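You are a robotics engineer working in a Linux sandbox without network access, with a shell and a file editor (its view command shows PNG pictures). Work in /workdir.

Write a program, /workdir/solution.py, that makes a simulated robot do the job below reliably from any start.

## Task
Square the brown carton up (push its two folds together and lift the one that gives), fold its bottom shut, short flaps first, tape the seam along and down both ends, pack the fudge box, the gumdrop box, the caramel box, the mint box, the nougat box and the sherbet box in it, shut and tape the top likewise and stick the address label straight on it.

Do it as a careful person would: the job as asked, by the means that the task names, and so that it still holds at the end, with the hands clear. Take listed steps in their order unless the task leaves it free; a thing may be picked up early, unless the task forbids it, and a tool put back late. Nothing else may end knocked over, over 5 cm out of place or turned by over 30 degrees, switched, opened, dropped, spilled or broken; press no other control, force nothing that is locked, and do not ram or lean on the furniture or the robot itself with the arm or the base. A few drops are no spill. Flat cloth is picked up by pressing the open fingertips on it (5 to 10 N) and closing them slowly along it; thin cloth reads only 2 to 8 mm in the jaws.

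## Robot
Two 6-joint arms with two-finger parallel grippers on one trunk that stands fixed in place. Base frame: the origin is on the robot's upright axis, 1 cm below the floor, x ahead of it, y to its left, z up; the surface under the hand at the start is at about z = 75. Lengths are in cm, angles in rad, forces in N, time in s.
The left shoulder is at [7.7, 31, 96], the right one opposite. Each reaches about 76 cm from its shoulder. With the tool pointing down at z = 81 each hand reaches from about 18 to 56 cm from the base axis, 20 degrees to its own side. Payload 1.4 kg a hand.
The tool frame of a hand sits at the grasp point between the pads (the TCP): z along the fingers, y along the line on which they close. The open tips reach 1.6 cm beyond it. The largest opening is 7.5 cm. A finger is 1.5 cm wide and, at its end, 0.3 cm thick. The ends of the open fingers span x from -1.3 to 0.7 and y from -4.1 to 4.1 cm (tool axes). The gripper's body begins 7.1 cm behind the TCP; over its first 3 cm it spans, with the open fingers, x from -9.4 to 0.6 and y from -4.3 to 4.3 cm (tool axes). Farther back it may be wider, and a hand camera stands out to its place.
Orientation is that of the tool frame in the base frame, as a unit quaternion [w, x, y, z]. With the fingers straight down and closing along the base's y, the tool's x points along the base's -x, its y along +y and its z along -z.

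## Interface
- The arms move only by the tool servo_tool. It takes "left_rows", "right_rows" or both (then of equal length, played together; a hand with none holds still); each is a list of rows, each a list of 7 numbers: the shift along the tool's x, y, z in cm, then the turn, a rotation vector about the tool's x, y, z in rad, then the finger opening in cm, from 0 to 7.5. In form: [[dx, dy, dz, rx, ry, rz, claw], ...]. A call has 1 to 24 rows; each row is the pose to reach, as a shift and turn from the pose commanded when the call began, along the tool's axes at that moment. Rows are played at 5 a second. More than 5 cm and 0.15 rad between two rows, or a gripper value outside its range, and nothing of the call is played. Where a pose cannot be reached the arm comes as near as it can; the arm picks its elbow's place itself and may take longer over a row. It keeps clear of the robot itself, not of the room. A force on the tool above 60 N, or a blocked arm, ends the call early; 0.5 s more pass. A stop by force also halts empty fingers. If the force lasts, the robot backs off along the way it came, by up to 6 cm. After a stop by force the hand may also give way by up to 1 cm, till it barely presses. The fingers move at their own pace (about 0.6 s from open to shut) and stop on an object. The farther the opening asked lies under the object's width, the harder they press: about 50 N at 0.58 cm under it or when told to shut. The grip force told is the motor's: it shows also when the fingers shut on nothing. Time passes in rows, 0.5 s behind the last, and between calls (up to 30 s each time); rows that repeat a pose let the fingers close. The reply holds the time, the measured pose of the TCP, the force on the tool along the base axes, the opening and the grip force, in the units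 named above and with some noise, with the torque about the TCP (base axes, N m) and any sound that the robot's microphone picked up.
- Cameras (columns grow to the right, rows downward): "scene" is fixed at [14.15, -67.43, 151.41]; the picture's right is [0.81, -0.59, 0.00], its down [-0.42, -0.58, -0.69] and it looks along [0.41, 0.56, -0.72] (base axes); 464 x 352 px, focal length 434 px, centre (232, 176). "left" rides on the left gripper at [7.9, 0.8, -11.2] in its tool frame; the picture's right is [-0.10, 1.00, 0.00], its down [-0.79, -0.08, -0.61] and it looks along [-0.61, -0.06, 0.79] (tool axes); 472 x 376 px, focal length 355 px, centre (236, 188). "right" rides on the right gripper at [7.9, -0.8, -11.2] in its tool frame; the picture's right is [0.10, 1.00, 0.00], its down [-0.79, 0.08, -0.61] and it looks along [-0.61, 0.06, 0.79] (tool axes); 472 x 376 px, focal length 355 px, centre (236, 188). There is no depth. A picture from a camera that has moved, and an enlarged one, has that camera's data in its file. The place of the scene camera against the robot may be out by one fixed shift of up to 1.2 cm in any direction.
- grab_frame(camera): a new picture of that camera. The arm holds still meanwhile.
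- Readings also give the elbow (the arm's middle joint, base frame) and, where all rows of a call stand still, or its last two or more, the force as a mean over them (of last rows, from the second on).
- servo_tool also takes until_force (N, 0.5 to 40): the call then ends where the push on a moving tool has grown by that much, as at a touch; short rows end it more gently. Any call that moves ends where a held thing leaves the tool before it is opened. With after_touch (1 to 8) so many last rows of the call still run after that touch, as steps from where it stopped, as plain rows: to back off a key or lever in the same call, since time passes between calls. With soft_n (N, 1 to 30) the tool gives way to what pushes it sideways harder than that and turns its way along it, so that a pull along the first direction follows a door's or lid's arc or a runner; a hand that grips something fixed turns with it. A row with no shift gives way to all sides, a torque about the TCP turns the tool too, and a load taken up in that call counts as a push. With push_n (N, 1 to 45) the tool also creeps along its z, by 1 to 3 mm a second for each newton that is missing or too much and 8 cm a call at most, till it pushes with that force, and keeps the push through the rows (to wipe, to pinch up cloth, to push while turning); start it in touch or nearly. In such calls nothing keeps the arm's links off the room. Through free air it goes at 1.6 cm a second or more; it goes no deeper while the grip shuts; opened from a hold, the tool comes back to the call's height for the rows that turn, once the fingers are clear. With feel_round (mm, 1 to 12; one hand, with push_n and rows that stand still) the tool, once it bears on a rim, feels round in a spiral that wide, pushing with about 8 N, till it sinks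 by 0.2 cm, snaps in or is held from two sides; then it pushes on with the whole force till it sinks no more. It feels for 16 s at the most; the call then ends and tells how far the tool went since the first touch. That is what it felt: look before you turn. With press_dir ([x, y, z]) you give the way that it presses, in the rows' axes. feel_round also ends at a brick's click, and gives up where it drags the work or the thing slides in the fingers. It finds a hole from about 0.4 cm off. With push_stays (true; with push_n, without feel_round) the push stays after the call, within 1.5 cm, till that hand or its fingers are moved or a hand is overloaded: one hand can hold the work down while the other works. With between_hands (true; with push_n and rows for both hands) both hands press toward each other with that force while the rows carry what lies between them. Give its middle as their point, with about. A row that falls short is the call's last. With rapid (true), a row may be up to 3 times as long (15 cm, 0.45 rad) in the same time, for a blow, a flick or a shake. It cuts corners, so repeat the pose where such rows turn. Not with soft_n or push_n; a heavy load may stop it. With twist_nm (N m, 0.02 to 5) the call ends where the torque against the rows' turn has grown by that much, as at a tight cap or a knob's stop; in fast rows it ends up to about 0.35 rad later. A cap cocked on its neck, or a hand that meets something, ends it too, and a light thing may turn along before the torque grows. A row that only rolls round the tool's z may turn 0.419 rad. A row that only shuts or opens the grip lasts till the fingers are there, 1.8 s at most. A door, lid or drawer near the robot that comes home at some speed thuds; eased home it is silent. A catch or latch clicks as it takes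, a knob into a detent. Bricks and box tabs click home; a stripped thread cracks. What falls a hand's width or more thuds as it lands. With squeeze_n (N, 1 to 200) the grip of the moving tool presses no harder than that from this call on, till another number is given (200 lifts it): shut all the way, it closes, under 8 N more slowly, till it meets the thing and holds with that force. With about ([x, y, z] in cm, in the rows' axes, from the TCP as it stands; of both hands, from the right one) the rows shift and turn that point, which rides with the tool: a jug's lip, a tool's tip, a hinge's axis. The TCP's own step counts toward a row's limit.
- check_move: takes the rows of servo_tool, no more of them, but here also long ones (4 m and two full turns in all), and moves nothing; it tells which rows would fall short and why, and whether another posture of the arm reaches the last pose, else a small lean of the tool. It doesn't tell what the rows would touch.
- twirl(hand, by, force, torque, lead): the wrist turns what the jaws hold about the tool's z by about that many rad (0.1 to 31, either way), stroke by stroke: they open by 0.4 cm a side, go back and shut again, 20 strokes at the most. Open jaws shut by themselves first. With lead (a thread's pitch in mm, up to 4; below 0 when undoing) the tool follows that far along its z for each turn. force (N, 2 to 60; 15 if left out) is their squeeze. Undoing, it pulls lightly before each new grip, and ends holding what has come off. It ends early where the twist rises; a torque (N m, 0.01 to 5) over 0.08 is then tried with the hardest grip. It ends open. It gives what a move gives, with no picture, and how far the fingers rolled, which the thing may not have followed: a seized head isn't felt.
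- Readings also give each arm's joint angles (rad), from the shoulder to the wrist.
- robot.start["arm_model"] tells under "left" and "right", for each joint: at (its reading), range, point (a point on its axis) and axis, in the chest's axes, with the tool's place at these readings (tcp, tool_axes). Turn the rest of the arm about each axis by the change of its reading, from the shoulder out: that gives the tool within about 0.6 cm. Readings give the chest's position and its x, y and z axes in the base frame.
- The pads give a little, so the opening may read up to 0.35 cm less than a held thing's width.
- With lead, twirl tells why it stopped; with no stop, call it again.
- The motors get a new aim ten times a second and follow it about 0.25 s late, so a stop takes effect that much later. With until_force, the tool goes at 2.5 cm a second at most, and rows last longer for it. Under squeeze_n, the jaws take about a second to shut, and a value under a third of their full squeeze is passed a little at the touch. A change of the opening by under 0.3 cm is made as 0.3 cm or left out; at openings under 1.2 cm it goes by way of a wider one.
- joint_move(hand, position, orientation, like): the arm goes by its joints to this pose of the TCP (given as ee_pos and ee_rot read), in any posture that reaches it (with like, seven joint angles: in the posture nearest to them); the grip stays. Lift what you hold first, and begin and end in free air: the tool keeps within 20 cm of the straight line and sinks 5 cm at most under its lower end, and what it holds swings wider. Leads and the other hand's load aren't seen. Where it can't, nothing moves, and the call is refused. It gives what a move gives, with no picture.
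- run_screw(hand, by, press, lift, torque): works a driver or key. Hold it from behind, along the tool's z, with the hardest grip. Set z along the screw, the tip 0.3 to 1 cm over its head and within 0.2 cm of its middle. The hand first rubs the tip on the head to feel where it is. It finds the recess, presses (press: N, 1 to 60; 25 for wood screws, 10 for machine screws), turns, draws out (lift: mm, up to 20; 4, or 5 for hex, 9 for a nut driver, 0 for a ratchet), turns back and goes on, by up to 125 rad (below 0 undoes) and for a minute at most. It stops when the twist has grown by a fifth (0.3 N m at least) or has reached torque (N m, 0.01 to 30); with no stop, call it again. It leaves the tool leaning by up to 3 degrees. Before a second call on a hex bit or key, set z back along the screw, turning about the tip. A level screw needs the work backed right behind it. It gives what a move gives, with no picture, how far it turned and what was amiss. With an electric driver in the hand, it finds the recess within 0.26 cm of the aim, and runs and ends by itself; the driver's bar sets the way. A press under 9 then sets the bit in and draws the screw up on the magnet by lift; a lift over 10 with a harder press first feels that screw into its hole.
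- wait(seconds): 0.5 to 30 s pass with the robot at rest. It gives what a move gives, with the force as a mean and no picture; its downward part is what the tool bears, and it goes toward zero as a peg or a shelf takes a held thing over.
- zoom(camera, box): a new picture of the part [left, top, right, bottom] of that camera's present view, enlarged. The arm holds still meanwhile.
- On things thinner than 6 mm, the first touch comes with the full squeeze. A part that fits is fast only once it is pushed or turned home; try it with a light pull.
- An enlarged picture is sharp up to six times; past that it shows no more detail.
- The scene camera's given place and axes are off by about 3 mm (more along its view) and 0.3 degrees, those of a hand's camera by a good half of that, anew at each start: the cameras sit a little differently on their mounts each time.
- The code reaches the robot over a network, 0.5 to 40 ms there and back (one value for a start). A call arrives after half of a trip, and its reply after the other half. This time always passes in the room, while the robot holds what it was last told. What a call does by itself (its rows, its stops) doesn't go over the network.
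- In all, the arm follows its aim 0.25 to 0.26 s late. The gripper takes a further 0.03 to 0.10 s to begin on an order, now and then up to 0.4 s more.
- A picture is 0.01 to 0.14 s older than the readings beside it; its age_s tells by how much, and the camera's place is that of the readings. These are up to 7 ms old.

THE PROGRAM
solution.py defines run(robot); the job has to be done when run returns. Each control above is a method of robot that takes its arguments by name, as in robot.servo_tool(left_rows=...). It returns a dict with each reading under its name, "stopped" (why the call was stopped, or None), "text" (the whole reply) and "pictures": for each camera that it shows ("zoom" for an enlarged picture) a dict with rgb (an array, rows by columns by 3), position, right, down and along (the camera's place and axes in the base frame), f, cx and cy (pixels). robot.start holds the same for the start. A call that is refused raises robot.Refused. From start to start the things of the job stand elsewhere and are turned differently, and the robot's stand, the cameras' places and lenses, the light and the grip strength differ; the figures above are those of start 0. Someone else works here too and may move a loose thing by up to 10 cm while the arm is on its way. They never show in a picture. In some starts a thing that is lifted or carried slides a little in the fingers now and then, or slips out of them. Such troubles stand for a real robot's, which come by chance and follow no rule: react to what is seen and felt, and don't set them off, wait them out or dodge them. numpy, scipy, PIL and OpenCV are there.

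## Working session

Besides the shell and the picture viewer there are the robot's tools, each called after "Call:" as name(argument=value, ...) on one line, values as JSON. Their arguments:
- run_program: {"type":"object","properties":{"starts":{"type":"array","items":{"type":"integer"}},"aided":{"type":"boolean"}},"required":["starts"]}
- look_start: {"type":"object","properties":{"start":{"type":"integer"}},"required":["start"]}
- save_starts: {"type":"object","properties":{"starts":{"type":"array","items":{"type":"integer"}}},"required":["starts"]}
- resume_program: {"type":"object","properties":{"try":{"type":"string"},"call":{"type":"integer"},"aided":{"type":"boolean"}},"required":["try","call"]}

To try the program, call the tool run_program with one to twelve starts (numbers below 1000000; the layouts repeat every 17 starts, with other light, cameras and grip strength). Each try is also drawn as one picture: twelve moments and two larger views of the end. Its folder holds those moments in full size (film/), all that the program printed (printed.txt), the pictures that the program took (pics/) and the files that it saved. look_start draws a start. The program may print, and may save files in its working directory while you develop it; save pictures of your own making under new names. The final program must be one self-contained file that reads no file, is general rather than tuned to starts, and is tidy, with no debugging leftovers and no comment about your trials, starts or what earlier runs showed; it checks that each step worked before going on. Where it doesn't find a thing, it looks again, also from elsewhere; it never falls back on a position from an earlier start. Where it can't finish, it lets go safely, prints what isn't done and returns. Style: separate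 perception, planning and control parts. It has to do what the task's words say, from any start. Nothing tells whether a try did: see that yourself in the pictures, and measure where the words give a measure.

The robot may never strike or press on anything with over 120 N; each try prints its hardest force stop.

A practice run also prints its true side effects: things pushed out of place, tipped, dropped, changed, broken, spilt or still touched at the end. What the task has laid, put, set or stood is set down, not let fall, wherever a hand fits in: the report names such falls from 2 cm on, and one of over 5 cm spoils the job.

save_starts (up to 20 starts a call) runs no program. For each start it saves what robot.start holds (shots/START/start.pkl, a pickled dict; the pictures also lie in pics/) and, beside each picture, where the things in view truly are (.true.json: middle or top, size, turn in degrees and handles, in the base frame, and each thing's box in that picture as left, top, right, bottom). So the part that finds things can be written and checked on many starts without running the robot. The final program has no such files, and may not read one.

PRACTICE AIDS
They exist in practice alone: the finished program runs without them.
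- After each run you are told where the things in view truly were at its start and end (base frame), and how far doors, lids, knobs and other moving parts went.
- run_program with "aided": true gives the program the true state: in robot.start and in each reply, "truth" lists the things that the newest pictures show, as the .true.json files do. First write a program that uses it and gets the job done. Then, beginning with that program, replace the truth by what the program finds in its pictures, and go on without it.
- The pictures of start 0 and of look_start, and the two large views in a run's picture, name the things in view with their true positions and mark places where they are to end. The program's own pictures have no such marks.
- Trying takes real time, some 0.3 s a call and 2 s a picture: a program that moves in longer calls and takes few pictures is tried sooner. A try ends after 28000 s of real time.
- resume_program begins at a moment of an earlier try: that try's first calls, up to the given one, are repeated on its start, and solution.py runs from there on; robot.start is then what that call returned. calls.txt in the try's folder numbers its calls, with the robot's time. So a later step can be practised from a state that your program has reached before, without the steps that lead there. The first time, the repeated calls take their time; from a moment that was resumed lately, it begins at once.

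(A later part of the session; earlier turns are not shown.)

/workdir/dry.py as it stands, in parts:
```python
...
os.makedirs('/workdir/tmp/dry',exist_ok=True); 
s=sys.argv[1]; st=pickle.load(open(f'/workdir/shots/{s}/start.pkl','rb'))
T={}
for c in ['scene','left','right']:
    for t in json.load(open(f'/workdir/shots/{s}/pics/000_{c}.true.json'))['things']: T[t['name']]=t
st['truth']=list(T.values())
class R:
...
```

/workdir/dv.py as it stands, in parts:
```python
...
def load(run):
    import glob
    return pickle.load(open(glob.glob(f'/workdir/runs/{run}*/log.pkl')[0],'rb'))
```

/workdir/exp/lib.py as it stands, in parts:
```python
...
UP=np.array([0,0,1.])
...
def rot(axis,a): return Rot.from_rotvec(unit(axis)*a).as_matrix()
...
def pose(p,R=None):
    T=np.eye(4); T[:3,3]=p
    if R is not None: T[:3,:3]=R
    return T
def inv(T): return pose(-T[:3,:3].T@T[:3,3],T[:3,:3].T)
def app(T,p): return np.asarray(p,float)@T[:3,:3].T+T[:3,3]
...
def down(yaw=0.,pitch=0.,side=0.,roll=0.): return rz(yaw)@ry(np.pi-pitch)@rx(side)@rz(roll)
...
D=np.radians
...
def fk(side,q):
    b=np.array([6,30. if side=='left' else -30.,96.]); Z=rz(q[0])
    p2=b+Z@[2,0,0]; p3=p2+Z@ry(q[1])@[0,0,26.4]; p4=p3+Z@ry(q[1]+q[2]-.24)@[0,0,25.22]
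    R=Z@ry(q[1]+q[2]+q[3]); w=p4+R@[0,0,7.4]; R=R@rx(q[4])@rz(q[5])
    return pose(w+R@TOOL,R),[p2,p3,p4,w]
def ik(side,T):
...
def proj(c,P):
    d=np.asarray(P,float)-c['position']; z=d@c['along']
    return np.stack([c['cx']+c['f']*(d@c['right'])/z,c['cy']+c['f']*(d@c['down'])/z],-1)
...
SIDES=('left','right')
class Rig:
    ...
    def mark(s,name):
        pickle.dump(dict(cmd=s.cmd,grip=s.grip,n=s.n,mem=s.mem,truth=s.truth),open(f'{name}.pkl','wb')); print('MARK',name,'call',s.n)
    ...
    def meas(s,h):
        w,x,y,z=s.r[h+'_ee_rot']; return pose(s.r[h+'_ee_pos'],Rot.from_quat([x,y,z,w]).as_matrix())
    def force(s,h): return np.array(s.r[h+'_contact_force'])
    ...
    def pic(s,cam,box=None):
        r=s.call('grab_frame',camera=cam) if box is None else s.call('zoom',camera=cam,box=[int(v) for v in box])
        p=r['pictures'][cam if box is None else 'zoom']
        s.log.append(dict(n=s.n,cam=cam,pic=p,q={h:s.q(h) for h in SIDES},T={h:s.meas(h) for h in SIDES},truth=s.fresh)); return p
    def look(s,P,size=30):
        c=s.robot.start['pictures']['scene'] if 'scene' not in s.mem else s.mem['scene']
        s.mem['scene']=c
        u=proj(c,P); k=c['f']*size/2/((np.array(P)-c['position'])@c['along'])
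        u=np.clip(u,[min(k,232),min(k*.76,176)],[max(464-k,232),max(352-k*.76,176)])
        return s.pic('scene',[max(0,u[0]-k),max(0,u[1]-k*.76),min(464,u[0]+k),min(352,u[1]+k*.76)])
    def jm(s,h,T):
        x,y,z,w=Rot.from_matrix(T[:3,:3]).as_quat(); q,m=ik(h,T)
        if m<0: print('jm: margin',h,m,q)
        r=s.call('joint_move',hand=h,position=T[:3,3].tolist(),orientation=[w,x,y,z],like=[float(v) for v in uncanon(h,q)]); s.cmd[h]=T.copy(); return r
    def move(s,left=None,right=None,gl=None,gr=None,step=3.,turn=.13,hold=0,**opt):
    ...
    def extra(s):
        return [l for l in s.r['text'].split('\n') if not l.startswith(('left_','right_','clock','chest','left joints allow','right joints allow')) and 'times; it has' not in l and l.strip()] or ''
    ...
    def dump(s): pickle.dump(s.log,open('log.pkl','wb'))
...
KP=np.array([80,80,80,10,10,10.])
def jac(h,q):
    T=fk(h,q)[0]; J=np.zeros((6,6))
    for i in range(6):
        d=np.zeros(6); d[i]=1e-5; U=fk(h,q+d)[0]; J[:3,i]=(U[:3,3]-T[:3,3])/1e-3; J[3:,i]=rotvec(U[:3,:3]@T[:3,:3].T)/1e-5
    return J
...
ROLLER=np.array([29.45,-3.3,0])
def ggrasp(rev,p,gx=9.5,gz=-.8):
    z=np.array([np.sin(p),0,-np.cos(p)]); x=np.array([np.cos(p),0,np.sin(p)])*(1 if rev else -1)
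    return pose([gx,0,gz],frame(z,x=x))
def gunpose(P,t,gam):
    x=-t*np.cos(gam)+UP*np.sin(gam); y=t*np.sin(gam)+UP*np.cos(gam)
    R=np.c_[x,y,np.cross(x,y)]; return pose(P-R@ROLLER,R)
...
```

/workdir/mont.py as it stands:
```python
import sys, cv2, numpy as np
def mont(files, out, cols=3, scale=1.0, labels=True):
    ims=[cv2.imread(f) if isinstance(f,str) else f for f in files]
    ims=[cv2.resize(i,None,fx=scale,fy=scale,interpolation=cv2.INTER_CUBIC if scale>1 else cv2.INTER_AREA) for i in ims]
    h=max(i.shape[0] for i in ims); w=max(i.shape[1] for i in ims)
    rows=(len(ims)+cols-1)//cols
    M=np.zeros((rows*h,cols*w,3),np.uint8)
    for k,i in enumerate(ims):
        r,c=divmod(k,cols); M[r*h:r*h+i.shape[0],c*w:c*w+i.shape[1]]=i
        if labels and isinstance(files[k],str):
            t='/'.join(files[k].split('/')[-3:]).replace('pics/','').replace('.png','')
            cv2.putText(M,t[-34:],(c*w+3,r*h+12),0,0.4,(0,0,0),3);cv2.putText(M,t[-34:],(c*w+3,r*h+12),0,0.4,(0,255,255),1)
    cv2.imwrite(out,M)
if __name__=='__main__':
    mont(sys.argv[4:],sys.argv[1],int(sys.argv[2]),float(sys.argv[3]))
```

Call:
resume_program(try="015_start13", call=58, aided=true)

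```text
start 13: the program ran to its end; ended at 87 s after 19 calls; force stops 0; side effects: parcel gun is still touched; picture: runs/016_start13/film.png
truly, at the start (base frame, cm): brown carton middle [40.6, -4.5, 73.3], turned -95.0 degrees; fudge box middle [58.2, 24.9, 74.7], turned 73.0 degrees; brown carton inside top [36.2, -4.1, 81.9], turned -95.0 degrees; gumdrop box middle [30.4, 27.7, 74.4], turned 48.0 degrees; caramel box middle [35.7, 16.3, 74.6], turned -63.0 degrees; mint box middle [46.1, 28.1, 74.2], turned 93.0 degrees; nougat box middle [65.1, 12.2, 74.4], turned 136.0 degrees; sherbet box middle [58.8, -7.6, 74.5], turned -169.0 degrees; address label middle [55.5, -41.4, 80.6], turned -95.0 degrees; brown carton left bottom flap middle [32.0, -0.2, 74.0], turned to 0.0 degrees (shut 90.0, open 0.0); brown carton left wall middle [40.9, -1.0, 74.0], turned to 2.0 degrees (shut 90.0, open 0.0); brown carton front bottom flap middle [31.3, -3.7, 73.3], turned to 0.0 degrees (shut 90.0, open 0.0); brown carton back bottom flap middle [29.8, -20.6, 74.2], turned to 0.0 degrees (shut 90.0, open 0.0); brown carton left top flap middle [49.9, -1.7, 74.0], turned to 0.0 degrees (shut 90.0, open 0.0); brown carton right bottom flap middle [29.9, -24.1, 73.6], turned to -0.0 degrees (shut 90.0, open 0.0); brown carton back wall middle [39.2, -21.4, 74.2], turned to 178.0 degrees (shut 90.0, open 0.0)
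truly, at the end (base frame, cm): fudge box middle [58.2, 24.9, 74.7], turned 73.0 degrees; gumdrop box middle [30.4, 27.7, 74.4], turned 48.0 degrees; caramel box middle [35.7, 16.3, 74.6], turned -63.0 degrees; mint box middle [46.1, 28.1, 74.2], turned 93.0 degrees; nougat box middle [65.1, 12.2, 74.4], turned 136.0 degrees; sherbet box middle [58.8, -7.6, 74.5], turned -169.0 degrees; address label middle [59.1, -29.4, 80.6], turned -145.0 degrees; red tape gun middle [41.9, 1.5, 110.5], turned -32.0 degrees; brown carton back wall middle [41.2, 3.0, 89.3], turned to 67.2 degrees (shut 90.0, open 0.0); brown carton left bottom flap middle [33.2, 12.8, 81.2], turned to -0.0 degrees (shut 90.0, open 0.0); brown carton back top flap middle [50.5, 2.0, 89.3], turned to 0.0 degrees (shut 90.0, open 0.0); brown carton back bottom flap middle [31.9, 4.0, 89.3], turned to -0.0 degrees (shut 90.0, open 0.0); brown carton left wall middle [42.1, 11.8, 81.2], turned to 112.8 degrees (shut 90.0, open 0.0); brown carton left top flap middle [51.1, 10.9, 81.2], turned to -0.0 degrees (shut 90.0, open 0.0); brown carton right wall middle [39.5, -12.4, 81.4], turned to 112.8 degrees (shut 90.0, open 0.0); brown carton right top flap middle [48.5, -13.3, 81.3], turned to -0.0 degrees (shut 90.0, open 0.0)
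truly, parts that move: brown carton left bottom flap turns from 90 (shut) to 0 (open) degrees: 0 at the start, 0 to 0 on the way, -0 at the end; brown carton left wall turns from 90 (shut) to 0 (open) degrees: 2 at the start, 2 to 112.8 on the way, 112.8 at the end; brown carton front bottom flap turns from 90 (shut) to 0 (open) degrees: 0 at the start, 0 to 0 on the way, 0 at the end; brown carton back bottom flap turns from 90 (shut) to 0 (open) degrees: 0 at the start, 0 to 0 on the way, -0 at the end; brown carton left top flap turns from 90 (shut) to 0 (open) degrees: 0 at the start, 0 to 0 on the way, -0 at the end; brown carton right bottom flap turns from 90 (shut) to 0 (open) degrees: -0 at the start, -0 to -0 on the way, -0 at the end; brown carton back wall turns from 90 (shut) to 0 (open) degrees: 178 at the start, 67.2 to 178 on the way, 67.2 at the end; brown carton right wall turns from 90 (shut) to 0 (open) degrees: 90 at the start, 90 to 112.8 on the way, 112.8 at the end
 right bottom flap', 'brown carton back top flap', 'brown carton back bottom flap']
above roller [ 8.14  0.02 22.9 ] err [ 0.1 -0.1 -0.2] F [ 1. -1. -5.]    carton  [40.5, -3.5, 73.3] -96.0 0 (old) babofl=-0 batofl=-0 bawa=90 lebofl=-0 lewa=90 ribofl=-0 ritofl=-0 riwa=90
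21 roller [ 7.93  0.27 21.17] err [ 0.1 -0.1 -0.2] F [ 2.  1. -2.]    carton  [40.5, -3.5, 73.3] -96.0 0 (old) babofl=-0 batofl=-0 bawa=90 lebofl=-0 lewa=90 ribofl=-0 ritofl=-0 riwa=90
20 roller [ 7.91  0.33 20.31] err [ 0.1 -0.1 -0.2] F [ 2.  1. -3.]    carton  [40.5, -3.5, 73.3] -96.0 0 (old) babofl=-0 batofl=-0 bawa=90 lebofl=-0 lewa=90 ribofl=-0 ritofl=-0 riwa=90
19 roller [ 7.95  0.32 19.31] err [ 0.1 -0.  -0.2] F [ 1.  2. -2.]    carton  [40.5, -3.5, 73.3] -96.0 0 (old) babofl=-0 batofl=-0 bawa=90 lebofl=-0 lewa=90 ribofl=-0 ritofl=-0 riwa=90
18 roller [ 7.28  0.9  19.31] err [ 0.1 -0.1 -0.2] F [ 1.  2. -2.]    carton  [40.5, -3.5, 73.3] -96.0 0 (old) babofl=-0 batofl=-0 bawa=90 lebofl=-0 lewa=90 ribofl=-0 ritofl=-0 riwa=90
17 roller [ 6.88  1.39 19.28] err [ 0.1 -0.1 -0.1] F [ 2.  1. -0.]    carton  [40.5, -3.5, 73.3] -96.0 0 (old) babofl=-0 batofl=-0 bawa=90 lebofl=-0 lewa=90 ribofl=-0 ritofl=-0 riwa=90
5 roller [ 4.31  1.52 19.15] err [ 0.1 -0.1 -0.2] F [-2. -2. -3.]    carton  [40.5, -3.5, 73.3] -96.0 0 (old) babofl=-0 batofl=0 bawa=82 lebofl=-0 lewa=98 ribofl=-0 ritofl=-0 riwa=98
2 roller [ 1.48  1.36 18.59] err [ 0.1 -0.2 -0.2] F [-1. -2. -4.]    carton  [40.5, -3.5, 73.3] -96.0 0 (old) babofl=-0 batofl=0 bawa=73 lebofl=-0 lewa=107 ribofl=-0 ritofl=-0 riwa=107
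-2 roller [-2.12  1.1  18.02] err [ 0.2 -0.1 -0.3] F [-2. -3. -5.]    carton  [40.5, -3.5, 73.3] -96.0 0 (old) babofl=-0 batofl=0 bawa=67 lebofl=-0 lewa=113 ribofl=-0 ritofl=-0 riwa=113
['fudge box', 'gumdrop box', 'caramel box', 'mint box', 'nougat box', 'sherbet box', 'address label', 'red tape gun', 'brown carton back wall', 'brown carton back top flap', 'brown carton back bottom flap', 'brown carton left bottom flap', 'brown carton right wall', 'brown carton left wall', 'brown carton right top flap', 'brown carton right bottom flap']
MARK m5 call 73
up roller [-4.11  0.98 23.65] err [ 0.1 -0.1 -0.2] F [-1. -3. -6.]    carton  [40.5, -3.5, 73.3] -96.0 0 (old) babofl=-0 batofl=0 bawa=67 lebofl=-0 letofl=-0 lewa=113 ritofl=-0 riwa=113
on roller [-10.22   1.15  23.61] err [ 0.2 -0.1 -0.3] F [-1. -2. -5.]    carton  [40.5, -3.5, 73.3] -96.0 0 (old) babofl=-0 batofl=0 bawa=67 lebofl=-0 letofl=-0 lewa=113 ritofl=-0 riwa=113
```

```bash
cd /workdir; ls runs/016_start13/pics | grep png; python3 mont.py tmp/m.png 3 1 runs/016_start13/pics/*zoom.png
```

```text
075_zoom.png
076_scene.png
080_zoom.png
087_zoom.png
092_zoom.png
094_zoom.png
096_zoom.png
```

View /workdir/tmp/m.png

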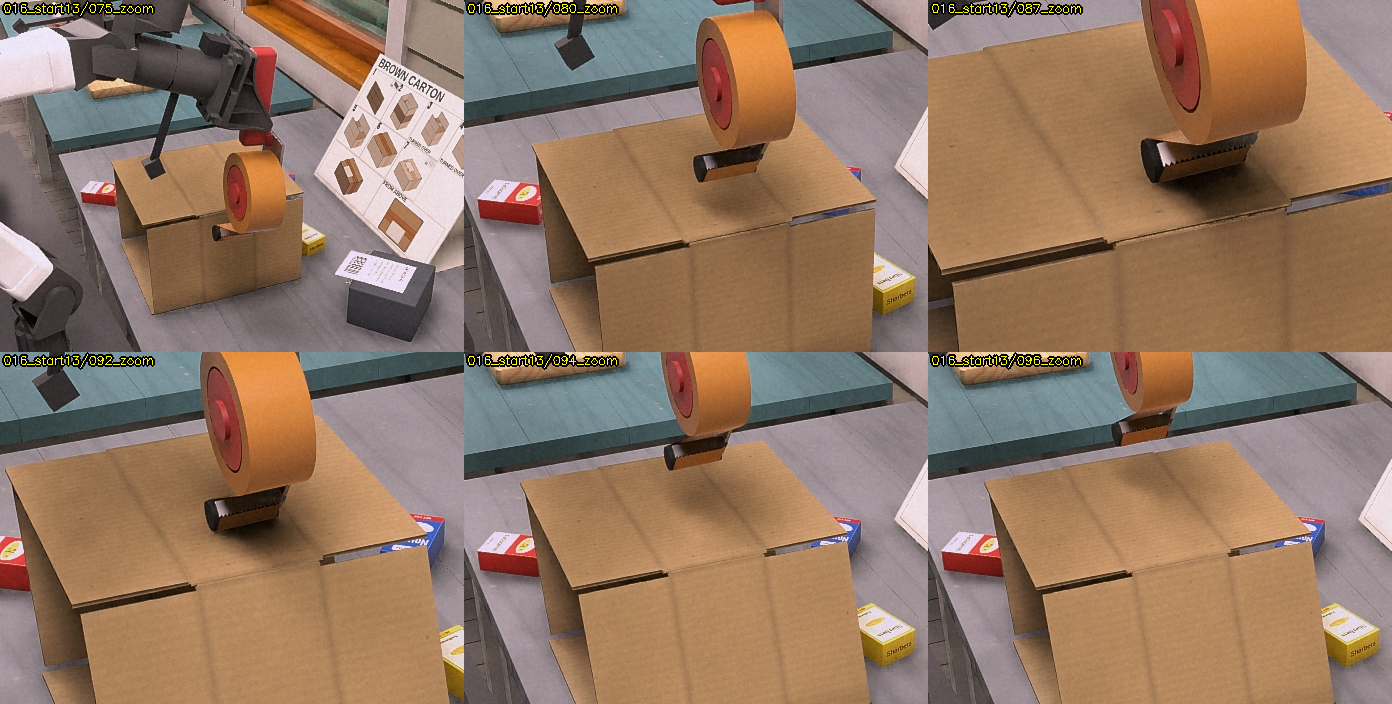

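```bash
cd /workdir; cat >> exp/lib.py <<'EOF'

GCOM=np.array([18.5,1.,0])
def loaded(h,T,loads):
    """command that holds the hand at T while it exerts the forces [(F, tool point)]"""
    q=ik(h,T)[0]; w=sum(np.r_[F,np.cross(T[:3,:3]@at,F)/100] for F,at in loads)
    return fk(h,q+jac(h,q).T@w/KP)[0]
def guncmd(Wg,G,F=(0,0,0),w=4.3):
    Gi=inv(G); return loaded('right',Wg@G,[(w*UP,app(Gi,GCOM)),(np.array(F,float),app(Gi,ROLLER))])
EOF
cat > exp/e6.py <<'EOF'
def run(robot):
    g=Rig(robot,'/workdir/runs/015_start13/m4.pkl')
    zt=73.1; ex=np.array([0,-1.,0]); ef=np.cross(UP,ex)
    c=np.array([38,-42,zt]); G=ggrasp(1,D(15),10)
    def gun(): return g.meas('right')@inv(G)
    def rep(tag):
        P=app(gun(),ROLLER)-c; t=g.truth['red tape gun']; R=gun()[:3,:3]
        print(tag,'roller',np.array([P@ex,P@ef,P[2]]),'tilt %.1f gam %.1f'%(np.degrees(R[2,2]),np.degrees(np.arctan2(R[2,0],R[2,1]))),'F',g.force('right').round(0),g.extra())
    W=lambda s,z,F=0,gam=-90,drag=0: guncmd(gunpose(c+s*ex+z*UP,-ex,D(gam)),G,-F*UP-drag*ex)
    g.pic('scene')
    g.move(right=[W(8,22),W(8,4)]); rep('above')
    g.move(right=W(8,1.25),step=1); rep('touch')
    s=8
    for F in (4,8,14):
        g.move(right=W(s,1.25,F),step=1); rep(F); s-=5
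        g.move(right=W(s,1.25,F),step=1); rep(F); g.look(c+s*ex+3*UP,30)
    print(list(g.fresh))
    g.mark('m5')
    g.move(right=W(s-2,6),step=1); rep('up'); g.look(c+3*UP,40)
    g.move(right=W(s-8,6),step=1); rep('on'); g.look(c+3*UP,40)
    g.dump()
EOF
./mk exp/e6.py; python3 dry.py 13 2>&1 | grep -i margin
```

```text
(no output)
```

Call:
resume_program(try="015_start13", call=58, aided=true)

```text
start 13: the program ran to its end; ended at 92 s after 16 calls; force stops 0; side effects: parcel gun is still touched; picture: runs/017_start13/film.png
truly, at the start (base frame, cm): brown carton middle [40.6, -4.5, 73.3], turned -95.0 degrees; fudge box middle [58.2, 24.9, 74.7], turned 73.0 degrees; brown carton inside top [36.2, -4.1, 81.9], turned -95.0 degrees; gumdrop box middle [30.4, 27.7, 74.4], turned 48.0 degrees; caramel box middle [35.7, 16.3, 74.6], turned -63.0 degrees; mint box middle [46.1, 28.1, 74.2], turned 93.0 degrees; nougat box middle [65.1, 12.2, 74.4], turned 136.0 degrees; sherbet box middle [58.8, -7.6, 74.5], turned -169.0 degrees; address label middle [55.5, -41.4, 80.6], turned -95.0 degrees; brown carton left bottom flap middle [32.0, -0.2, 74.0], turned to 0.0 degrees (shut 90.0, open 0.0); brown carton left wall middle [40.9, -1.0, 74.0], turned to 2.0 degrees (shut 90.0, open 0.0); brown carton front bottom flap middle [31.3, -3.7, 73.3], turned to 0.0 degrees (shut 90.0, open 0.0); brown carton back bottom flap middle [29.8, -20.6, 74.2], turned to 0.0 degrees (shut 90.0, open 0.0); brown carton left top flap middle [49.9, -1.7, 74.0], turned to 0.0 degrees (shut 90.0, open 0.0); brown carton right bottom flap middle [29.9, -24.1, 73.6], turned to -0.0 degrees (shut 90.0, open 0.0); brown carton back wall middle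 [39.2, -21.4, 74.2], turned to 178.0 degrees (shut 90.0, open 0.0)
truly, at the end (base frame, cm): brown carton middle [40.5, -3.5, 73.3], turned -96.0 degrees; fudge box middle [58.2, 24.9, 74.7], turned 73.0 degrees; gumdrop box middle [30.4, 27.7, 74.4], turned 48.0 degrees; caramel box middle [35.7, 16.3, 74.6], turned -63.0 degrees; mint box middle [46.1, 28.1, 74.2], turned 93.0 degrees; nougat box middle [65.1, 12.2, 74.4], turned 136.0 degrees; sherbet box middle [58.8, -7.6, 74.5], turned -169.0 degrees; address label middle [59.1, -29.4, 80.6], turned -145.0 degrees; red tape gun middle [38.4, -32.1, 93.4], turned -17.0 degrees; brown carton right wall middle [39.2, -15.7, 82.0], turned to 90.0 degrees (shut 90.0, open 0.0); brown carton right top flap middle [48.1, -16.6, 81.9], turned to -0.0 degrees (shut 90.0, open 0.0); brown carton right bottom flap middle [30.2, -14.7, 81.9], turned to -0.0 degrees (shut 90.0, open 0.0); brown carton back wall middle [40.5, -3.5, 90.6], turned to 90.0 degrees (shut 90.0, open 0.0); brown carton back top flap middle [49.8, -4.5, 90.6], turned to -0.0 degrees (shut 90.0, open 0.0); brown carton left bottom flap middle [32.8, 9.5, 82.0], turned to -0.0 degrees (shut 90.0, open 0.0); brown carton back bottom flap middle [31.2, -2.5, 90.6], turned to -0.0 degrees (shut 90.0, open 0.0)
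truly, parts that move: brown carton left bottom flap turns from 90 (shut) to 0 (open) degrees: 0 at the start, 0 to 0 on the way, -0 at the end; brown carton left wall turns from 90 (shut) to 0 (open) degrees: 2 at the start, 2 to 90 on the way, 90 at the end; brown carton front bottom flap turns from 90 (shut) to 0 (open) degrees: 0 at the start, 0 to 0 on the way, 0 at the end; brown carton back bottom flap turns from 90 (shut) to 0 (open) degrees: 0 at the start, 0 to 0 on the way, -0 at the end; brown carton left top flap turns from 90 (shut) to 0 (open) degrees: 0 at the start, 0 to 0 on the way, -0 at the end; brown carton right bottom flap turns from 90 (shut) to 0 (open) degrees: -0 at the start, -0 to -0 on the way, -0 at the end; brown carton back wall turns from 90 (shut) to 0 (open) degrees: 178 at the start, 90 to 178 on the way, 90 at the end; brown carton right wall turns from 90 (shut) to 0 (open) degrees: 90 at the start, 90 to 90 on the way, 90 at the end
above roller [8.03 0.05 4.4 ] tilt -0.3 gam -90.0 F [ 1.  0. -3.] 
touch roller [7.99 0.02 1.65] tilt -0.2 gam -90.1 F [-0. -1. -2.] 
4 roller [ 7.9  -0.17  1.45] tilt 0.1 gam -90.3 F [-0.  0.  1.] 
4 roller [3.8  0.37 1.44] tilt -0.5 gam -89.0 F [ 1. -3.  1.] 
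8 roller [3.75 0.3  1.34] tilt -0.1 gam -89.0 F [ 0. -2.  5.] 
8 roller [-0.78  0.25  1.34] tilt -0.3 gam -88.3 F [ 1. -2.  5.] 
14 roller [-0.82  0.05  1.18] tilt -0.1 gam -88.2 F [ 1. -1.  9.] 
14 roller [-5.13  0.08  1.17] tilt -0.1 gam -87.2 F [ 2. -2.  9.] 
['brown carton', 'fudge box', 'gumdrop box', 'caramel box', 'mint box', 'nougat box', 'sherbet box', 'address label', 'red tape gun', 'brown carton right wall', 'brown carton right top flap', 'brown carton right bottom flap', 'label feeder', 'brown carton left bottom flap', 'brown carton left wall', 'brown carton back wall']
MARK m5 call 70
up roller [-9.18 -0.52  5.36] tilt 0.8 gam -90.4 F [-0. -0. -6.] 
on roller [-14.94   0.47   6.45] tilt -0.6 gam -89.9 F [-0. -2. -3.]
```

```bash
cd /workdir; python3 mont.py tmp/m.png 3 1 $(ls runs/017_start13/pics/*zoom.png | tail -n +2)
```

```text
(no output)
```

View /workdir/tmp/m.png

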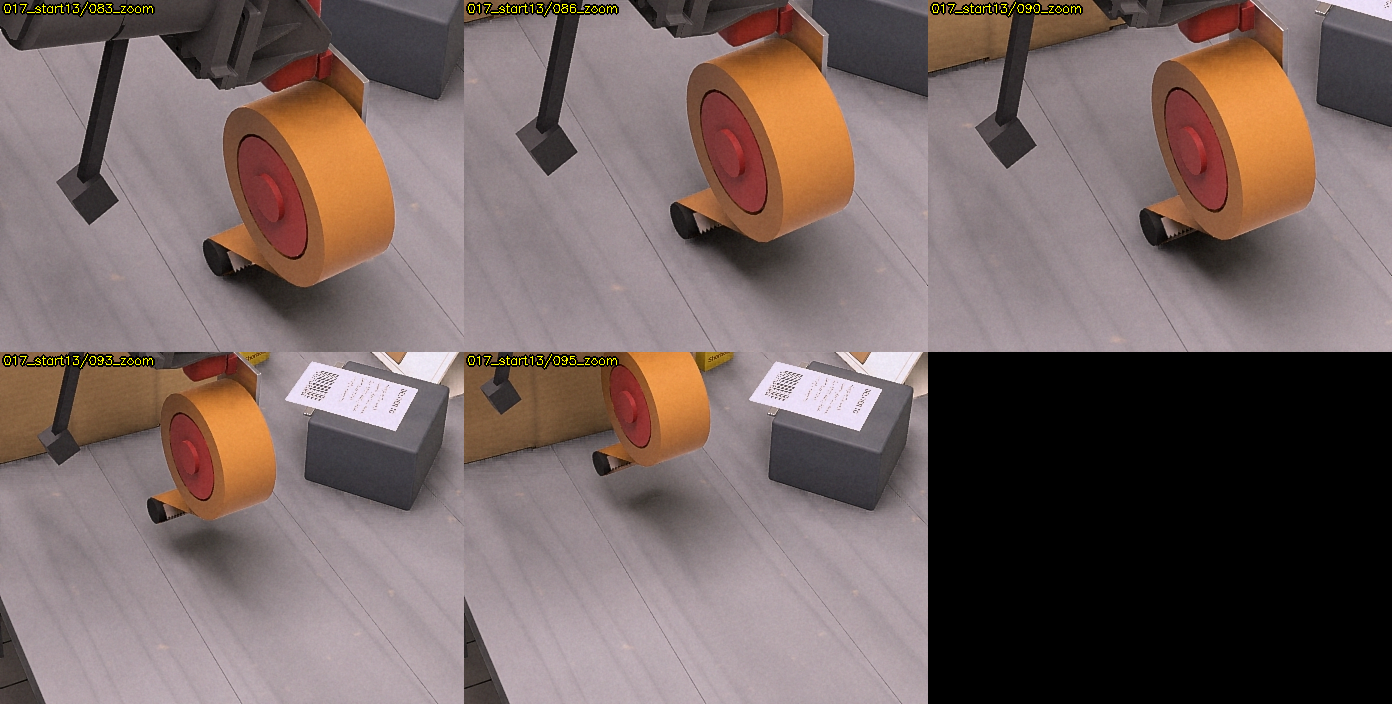

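```bash
cd /workdir; cat > exp/e7.py <<'EOF'
def run(robot):
    g=Rig(robot,'/workdir/runs/015_start13/m4.pkl')
    zt=73.1; a=D(-96); ex=np.array([np.cos(a),np.sin(a),0]); ef=np.cross(UP,ex); yaw=a+np.pi/2
    c=np.array([40.5,-3.5,zt]); G=ggrasp(1,D(15),10)
    def tip(p,lean,pitch=D(15)):
        R=rot(ef,-lean)@down(yaw,pitch); return pose(p,R)@pose([0.3,0,-1.6])
    def gun(): return g.meas('right')@inv(G)
    def rep(tag):
        P=app(gun(),ROLLER)-c; R=gun()[:3,:3]
        print(tag,'roller',np.array([P@ex,P@ef,P[2]]).round(1),'tilt %.1f gam %.1f'%(np.degrees(R[2,2]),np.degrees(np.arctan2(R[2,0],R[2,1]))),'F',g.force('right').round(0),g.force('left').round(0),g.extra(),g.truth['brown carton right wall']['now'])
    W=lambda s,z,F=0,gam=-90,drag=0: guncmd(gunpose(c+s*ex+z*UP,-ex,D(gam)),G,-F*UP-drag*ex)
    g.jm('left',tip(c-17*ex+18*UP,D(35))); g.move(left=tip(c-13*ex+15*UP,D(35)))
    g.pic('scene')
    g.move(right=[W(10,22)]); rep('above')
    g.move(right=W(10,18.9),step=1); rep('touch')
    g.move(right=W(10,18.9,3),step=1); g.move(right=W(8,18.9,3),step=1); rep('lean')
    s=8
    for F in (8,14):
        g.move(right=W(s,18.9,F),step=1); rep(F); s-=5
        g.move(right=W(s,18.9,F),step=1); rep(F); g.look(c+s*ex+19*UP,30)
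    print([k for k in g.fresh if 'carton' not in k and 'box' not in k])
    g.mark('m5')
    g.move(right=W(s,23),step=1); rep('up'); g.look(c+19*UP,40)
    g.dump()
EOF
./mk exp/e7.py; python3 dry.py 13 2>&1 | grep -i margin
```

```text
(no output)
```

Call:
resume_program(try="015_start13", call=58, aided=true)

```text
start 13: the program ran to its end; ended at 89 s after 15 calls; force stops 0; side effects: parcel gun is still touched; picture: runs/018_start13/film.png
truly, at the start (base frame, cm): brown carton middle [40.6, -4.5, 73.3], turned -95.0 degrees; fudge box middle [58.2, 24.9, 74.7], turned 73.0 degrees; brown carton inside top [36.2, -4.1, 81.9], turned -95.0 degrees; gumdrop box middle [30.4, 27.7, 74.4], turned 48.0 degrees; caramel box middle [35.7, 16.3, 74.6], turned -63.0 degrees; mint box middle [46.1, 28.1, 74.2], turned 93.0 degrees; nougat box middle [65.1, 12.2, 74.4], turned 136.0 degrees; sherbet box middle [58.8, -7.6, 74.5], turned -169.0 degrees; address label middle [55.5, -41.4, 80.6], turned -95.0 degrees; brown carton left bottom flap middle [32.0, -0.2, 74.0], turned to 0.0 degrees (shut 90.0, open 0.0); brown carton left wall middle [40.9, -1.0, 74.0], turned to 2.0 degrees (shut 90.0, open 0.0); brown carton front bottom flap middle [31.3, -3.7, 73.3], turned to 0.0 degrees (shut 90.0, open 0.0); brown carton back bottom flap middle [29.8, -20.6, 74.2], turned to 0.0 degrees (shut 90.0, open 0.0); brown carton left top flap middle [49.9, -1.7, 74.0], turned to 0.0 degrees (shut 90.0, open 0.0); brown carton right bottom flap middle [29.9, -24.1, 73.6], turned to -0.0 degrees (shut 90.0, open 0.0); brown carton back wall middle [39.2, -21.4, 74.2], turned to 178.0 degrees (shut 90.0, open 0.0)
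truly, at the end (base frame, cm): fudge box middle [58.2, 24.9, 74.7], turned 73.0 degrees; gumdrop box middle [30.4, 27.7, 74.4], turned 48.0 degrees; caramel box middle [35.7, 16.3, 74.6], turned -63.0 degrees; mint box middle [46.1, 28.1, 74.2], turned 93.0 degrees; nougat box middle [65.1, 12.2, 74.4], turned 136.0 degrees; sherbet box middle [58.8, -7.6, 74.5], turned -169.0 degrees; address label middle [59.1, -29.4, 80.6], turned -145.0 degrees; red tape gun middle [40.2, -6.7, 109.8], turned -110.0 degrees; brown carton left wall middle [41.8, 8.6, 82.0], turned to 90.0 degrees (shut 90.0, open 0.0); brown carton left bottom flap middle [32.9, 9.5, 82.0], turned to -0.0 degrees (shut 90.0, open 0.0); brown carton left top flap middle [50.7, 7.6, 82.0], turned to -0.0 degrees (shut 90.0, open 0.0); brown carton back wall middle [40.5, -3.5, 90.6], turned to 90.0 degrees (shut 90.0, open 0.0); brown carton back bottom flap middle [31.2, -2.5, 90.6], turned to -0.0 degrees (shut 90.0, open 0.0); brown carton back top flap middle [49.8, -4.5, 90.6], turned to 0.0 degrees (shut 90.0, open 0.0); brown carton front bottom flap middle [31.2, -2.5, 73.3], turned to 0.0 degrees (shut 90.0, open 0.0); brown carton right wall middle [39.2, -15.7, 82.0], turned to 90.0 degrees (shut 90.0, open 0.0)
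truly, parts that move: brown carton left bottom flap turns from 90 (shut) to 0 (open) degrees: 0 at the start, 0 to 0 on the way, -0 at the end; brown carton left wall turns from 90 (shut) to 0 (open) degrees: 2 at the start, 2 to 92.6 on the way, 90 at the end; brown carton front bottom flap turns from 90 (shut) to 0 (open) degrees: 0 at the start, 0 to 0 on the way, 0 at the end; brown carton back bottom flap turns from 90 (shut) to 0 (open) degrees: 0 at the start, 0 to 0 on the way, -0 at the end; brown carton left top flap turns from 90 (shut) to 0 (open) degrees: 0 at the start, 0 to 0 on the way, -0 at the end; brown carton right bottom flap turns from 90 (shut) to 0 (open) degrees: -0 at the start, -0 to -0 on the way, -0 at the end; brown carton back wall turns from 90 (shut) to 0 (open) degrees: 178 at the start, 87.4 to 178 on the way, 90 at the end; brown carton right wall turns from 90 (shut) to 0 (open) degrees: 90 at the start, 89.8 to 92.6 on the way, 90 at the end
above roller [10.1 -0.5 21.6] tilt 0.6 gam -89.9 F [-1. -4. -7.] [ 1.  1. -0.]  90.0
touch roller [ 9.7  0.1 19.3] tilt 0.1 gam -90.5 F [ 2.  3. -1.] [1. 1. 1.]  90.0
lean roller [ 8.4  0.2 19.2] tilt -0.3 gam -90.1 F [-0. -2. -2.] [0. 1. 2.]  92.2
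8 roller [ 8.5  0.1 19. ] tilt -0.1 gam -89.8 F [-0.  0.  4.] [-1.  1.  0.]  92.2
8 roller [ 4.   0.3 19. ] tilt -0.6 gam -89.0 F [-0. -3.  3.] [-0.  2.  2.]  92.3
14 roller [ 4.2 -0.  18.8] tilt 0.1 gam -88.2 F [ 0. -1.  9.] [0. 1. 1.]  92.3
14 roller [ 1.   0.1 18.9] tilt 0.0 gam -85.8 F [ 0. -3. 10.] [0. 1. 1.]  92.6
['address label', 'red tape gun']
MARK m5 call 71
up roller [-1.9 -0.3 22.9] tilt 0.4 gam -90.2 F [-1. -1. -6.] [0. 1. 1.]  90.0
```

```bash
cd /workdir; python3 mont.py tmp/m.png 3 1 $(ls runs/018_start13/pics/*zoom.png | tail -n +2)
```

```text
(no output)
```

View /workdir/tmp/m.png

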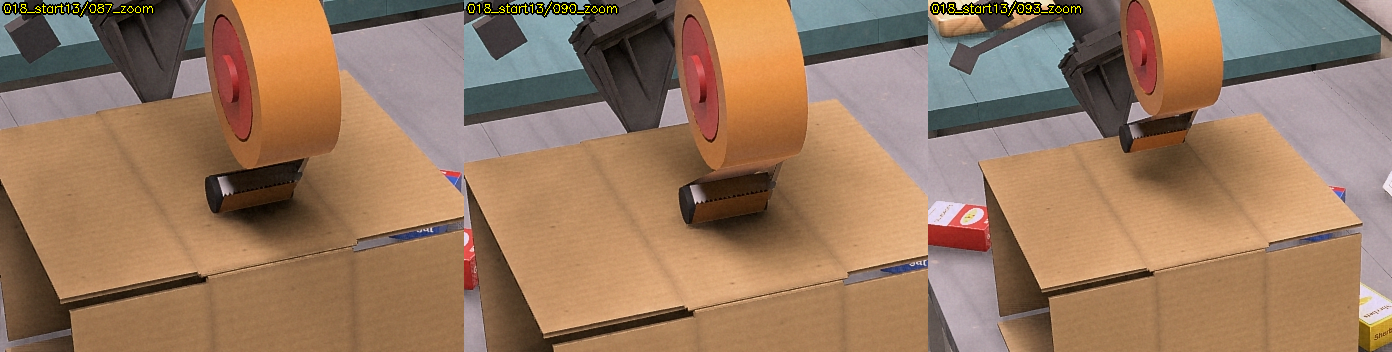

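```bash
cd /workdir
cat > tmp/lay.py <<'EOF'
import json,pickle,numpy as np,cv2
S=3.1
tiles=[]
for s in range(17):
    T={}
    for c in ['scene','left','right']:
        for t in json.load(open(f'/workdir/shots/{s}/pics/000_{c}.true.json'))['things']: T[t['name']]=t
    im=np.full((int(95*S),int(130*S)//1,3),255,np.uint8)[:, :]
    P=lambda p:(int((60-p[1])*S),int((92-p[0])*S))
    def rect(c,size,yaw,col):
        a=np.radians(yaw); R=np.array([[np.cos(a),-np.sin(a)],[np.sin(a),np.cos(a)]])
        pts=[P(np.array(c[:2])+R@(np.array(k)*np.array(size[:2])/2)) for k in [(1,1),(1,-1),(-1,-1),(-1,1)]]
        cv2.polylines(im,[np.array(pts)],True,col,1)
    for x in range(0,91,10): cv2.line(im,P((x,60)),P((x,-70)),(235,235,235))
    for y in range(-70,61,10): cv2.line(im,P((0,y)),P((92,y)),(235,235,235) if y else (200,200,200))
    for y in (30,-30): cv2.circle(im,P((6,y)),8,(0,0,0),1)
    for n,t in T.items():
        if n=='brown carton':
            a=np.radians(t['yaw']); rect(np.array(t['centre'][:2])+8.5*np.array([np.cos(a),np.sin(a)]),[41,27],t['yaw'],(30,90,150))
        elif 'box' in n.split()[-1:]: rect(t['centre'],t['size'],t['yaw'],(0,140,0))
        elif n in('label feeder','address label'): rect(t['centre'],t['size'],t['yaw'],(200,0,0))
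        elif 'gun' in n: rect(t['centre'],t['size'],t['yaw'],(0,0,220))
        elif 'carton' not in n: print(s,n)
    c=pickle.load(open(f'/workdir/shots/{s}/start.pkl','rb'))['pictures']['scene']
    cv2.putText(im,f"{s} cam {np.round(c['position']).astype(int)}",(3,14),0,.45,(0,0,0),1)
    cv2.rectangle(im,(0,0),(im.shape[1]-1,im.shape[0]-1),(0,0,0))
    tiles.append(im)
while len(tiles)%4: tiles.append(tiles[0]*0+255)
cv2.imwrite('/workdir/tmp/lay.png',np.vstack([np.hstack(tiles[i:i+4]) for i in range(0,len(tiles),4)]))
EOF
python3 tmp/lay.py
```

```text
(no output)
```

View /workdir/tmp/lay.png

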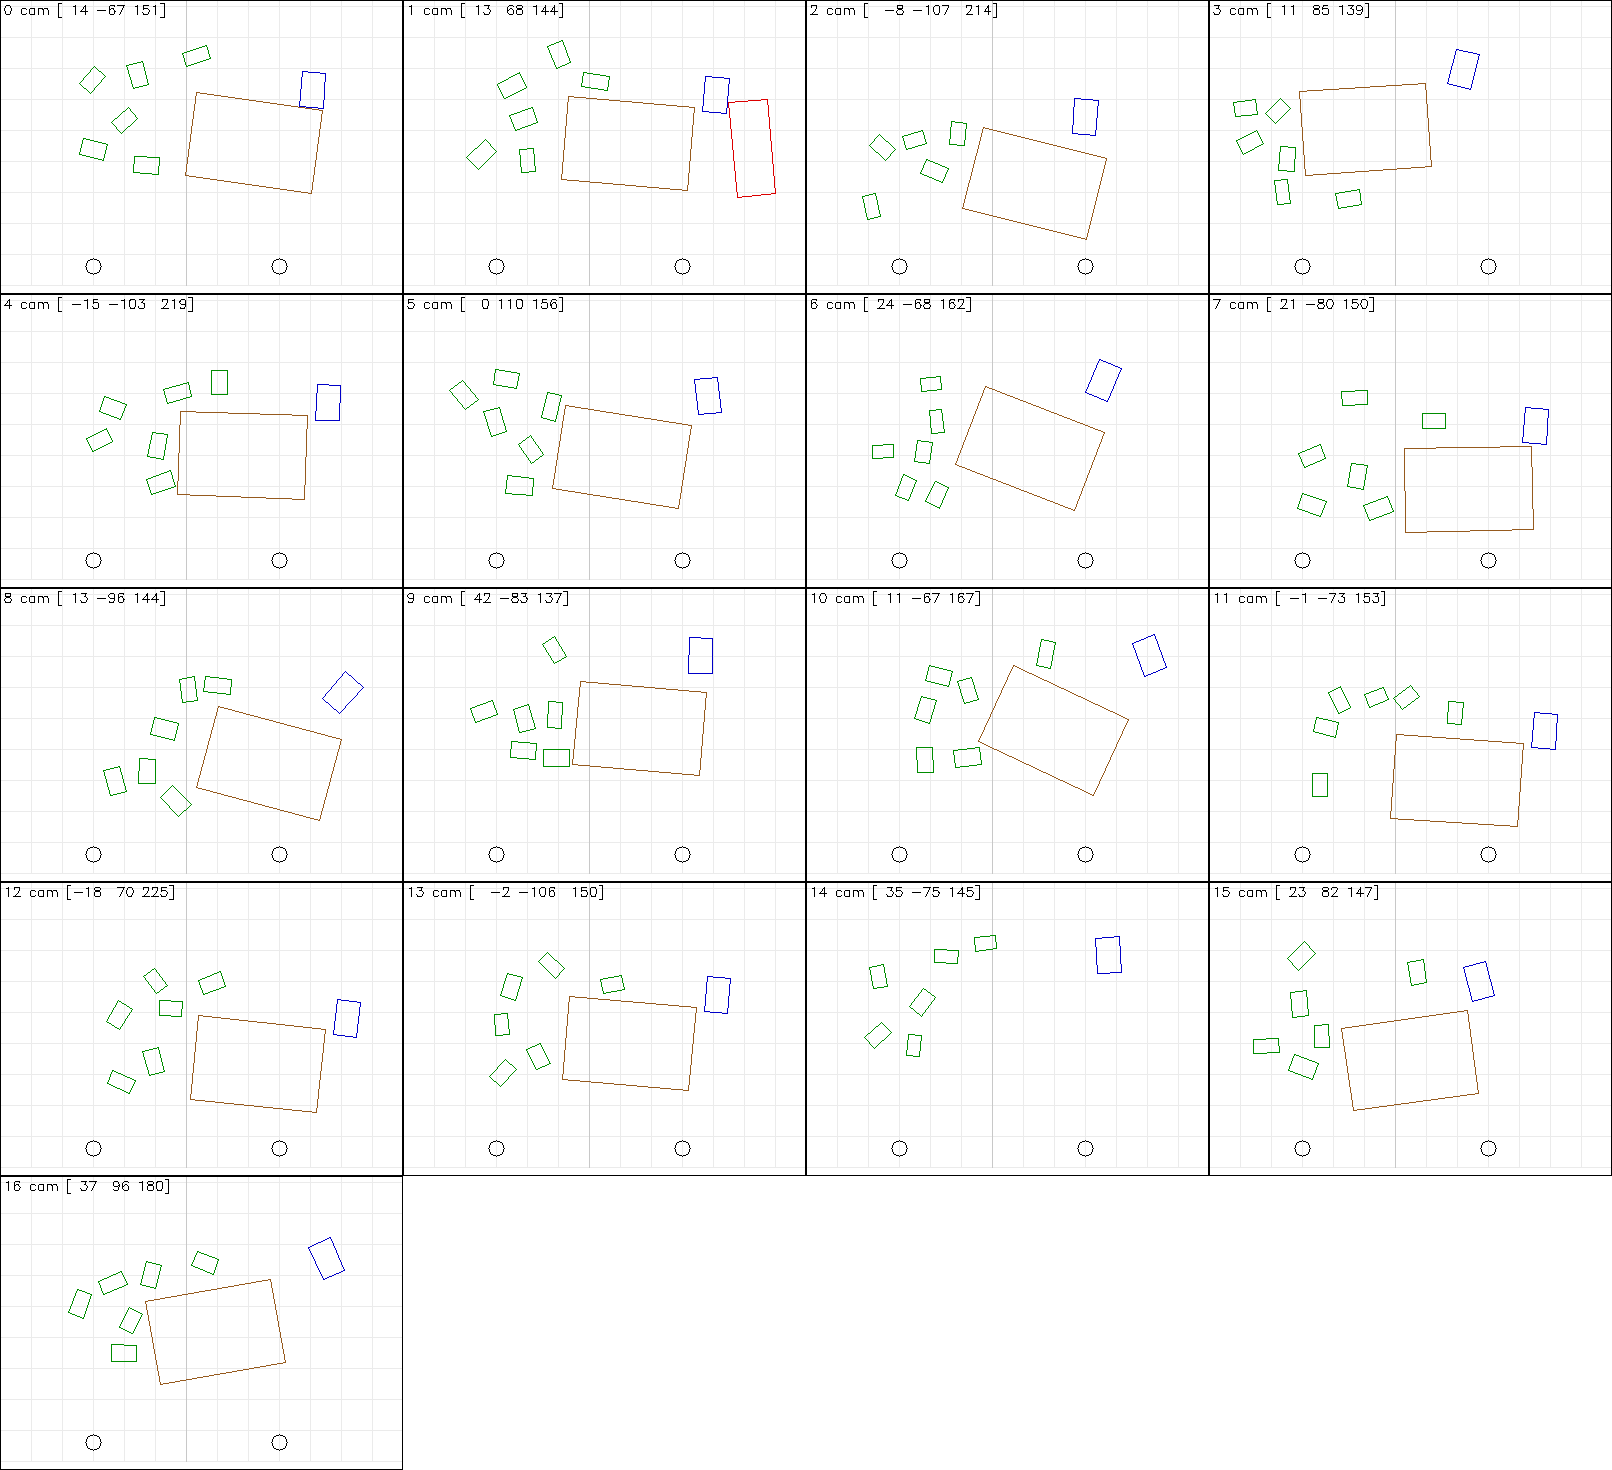

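```bash
cd /workdir; cat >> exp/lib.py <<'EOF'

HANDBALLS=np.array([[-4.4,0,-14.5,3.3],[-4.4,0,-11.5,3.3],[-7,2.6,-8.8,2.6],[-7,-2.6,-8.8,2.6],[-1.8,2.6,-8.8,2.6],[-1.8,-2.6,-8.8,2.6],
  [1.5,0,-12.5,1.],[3.5,0,-12.3,1.],[5.5,0,-12,1.],[8.3,0,-11.7,2.]])
FINGERBALLS=np.array([[-.3,.3,1.0,.7],[-.5,.5,-.3,1.],[-1,.8,-2,1.5],[-1.7,1,-4,2.],[-4.5,1,-5.3,2.]])
def balls(h,q,gap=0):
    T,(p2,p3,p4,w)=fk(h,q); t=np.linspace(0,1,6)[:,None]
    arm=np.r_[p2+t*(p3-p2),p3+t[1:]*(p4-p3),[w]]
    F=FINGERBALLS+[0,gap/2,0,0]; H=np.r_[HANDBALLS,F,F*[1,-1,1,1]]
    return np.r_[np.c_[arm,np.full(len(arm),3.8)],np.c_[app(T,H[:,:3]),H[:,3]]]
def gap2(A,B): return (np.linalg.norm(A[:,None,:3]-B[None,:,:3],axis=2)-A[:,None,3]-B[None,:,3]).min()
def gapbox(A,T,half):
    d=np.abs(app(inv(T),A[:,:3]))-half
    return np.linalg.norm(np.maximum(d,0),axis=1)+np.minimum(d.max(1),0)-A[:,3]
EOF
cat > tmp/ov.py <<'EOF'
import sys; sys.path.insert(0,'/workdir/exp')
from lib import *
out=[]
for run,k in (('015_start13',-1),('018_start13',0),('010_start13',0)):
    L=[e for e in pickle.load(open(f'/workdir/runs/{run}/log.pkl','rb')) if e.get('cam')=='scene'][k]
    c=L['pic']; im=cv2.resize(c['rgb'][...,::-1].copy(),None,fx=1.5,fy=1.5)
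    for h in SIDES:
        for b in balls(h,L['q'][h],2 if h=='right' and run[:3]!='010' else 0):
            u=proj(c,b[:3])*1.5; r=b[3]*c['f']/((b[:3]-c['position'])@c['along'])*1.5
            cv2.circle(im,tuple(int(v) for v in u),int(r),(0,255,0),1)
    out.append(im)
cv2.imwrite('/workdir/tmp/m.png',np.hstack(out))
EOF
python3 tmp/ov.py
```

```text
(no output)
```

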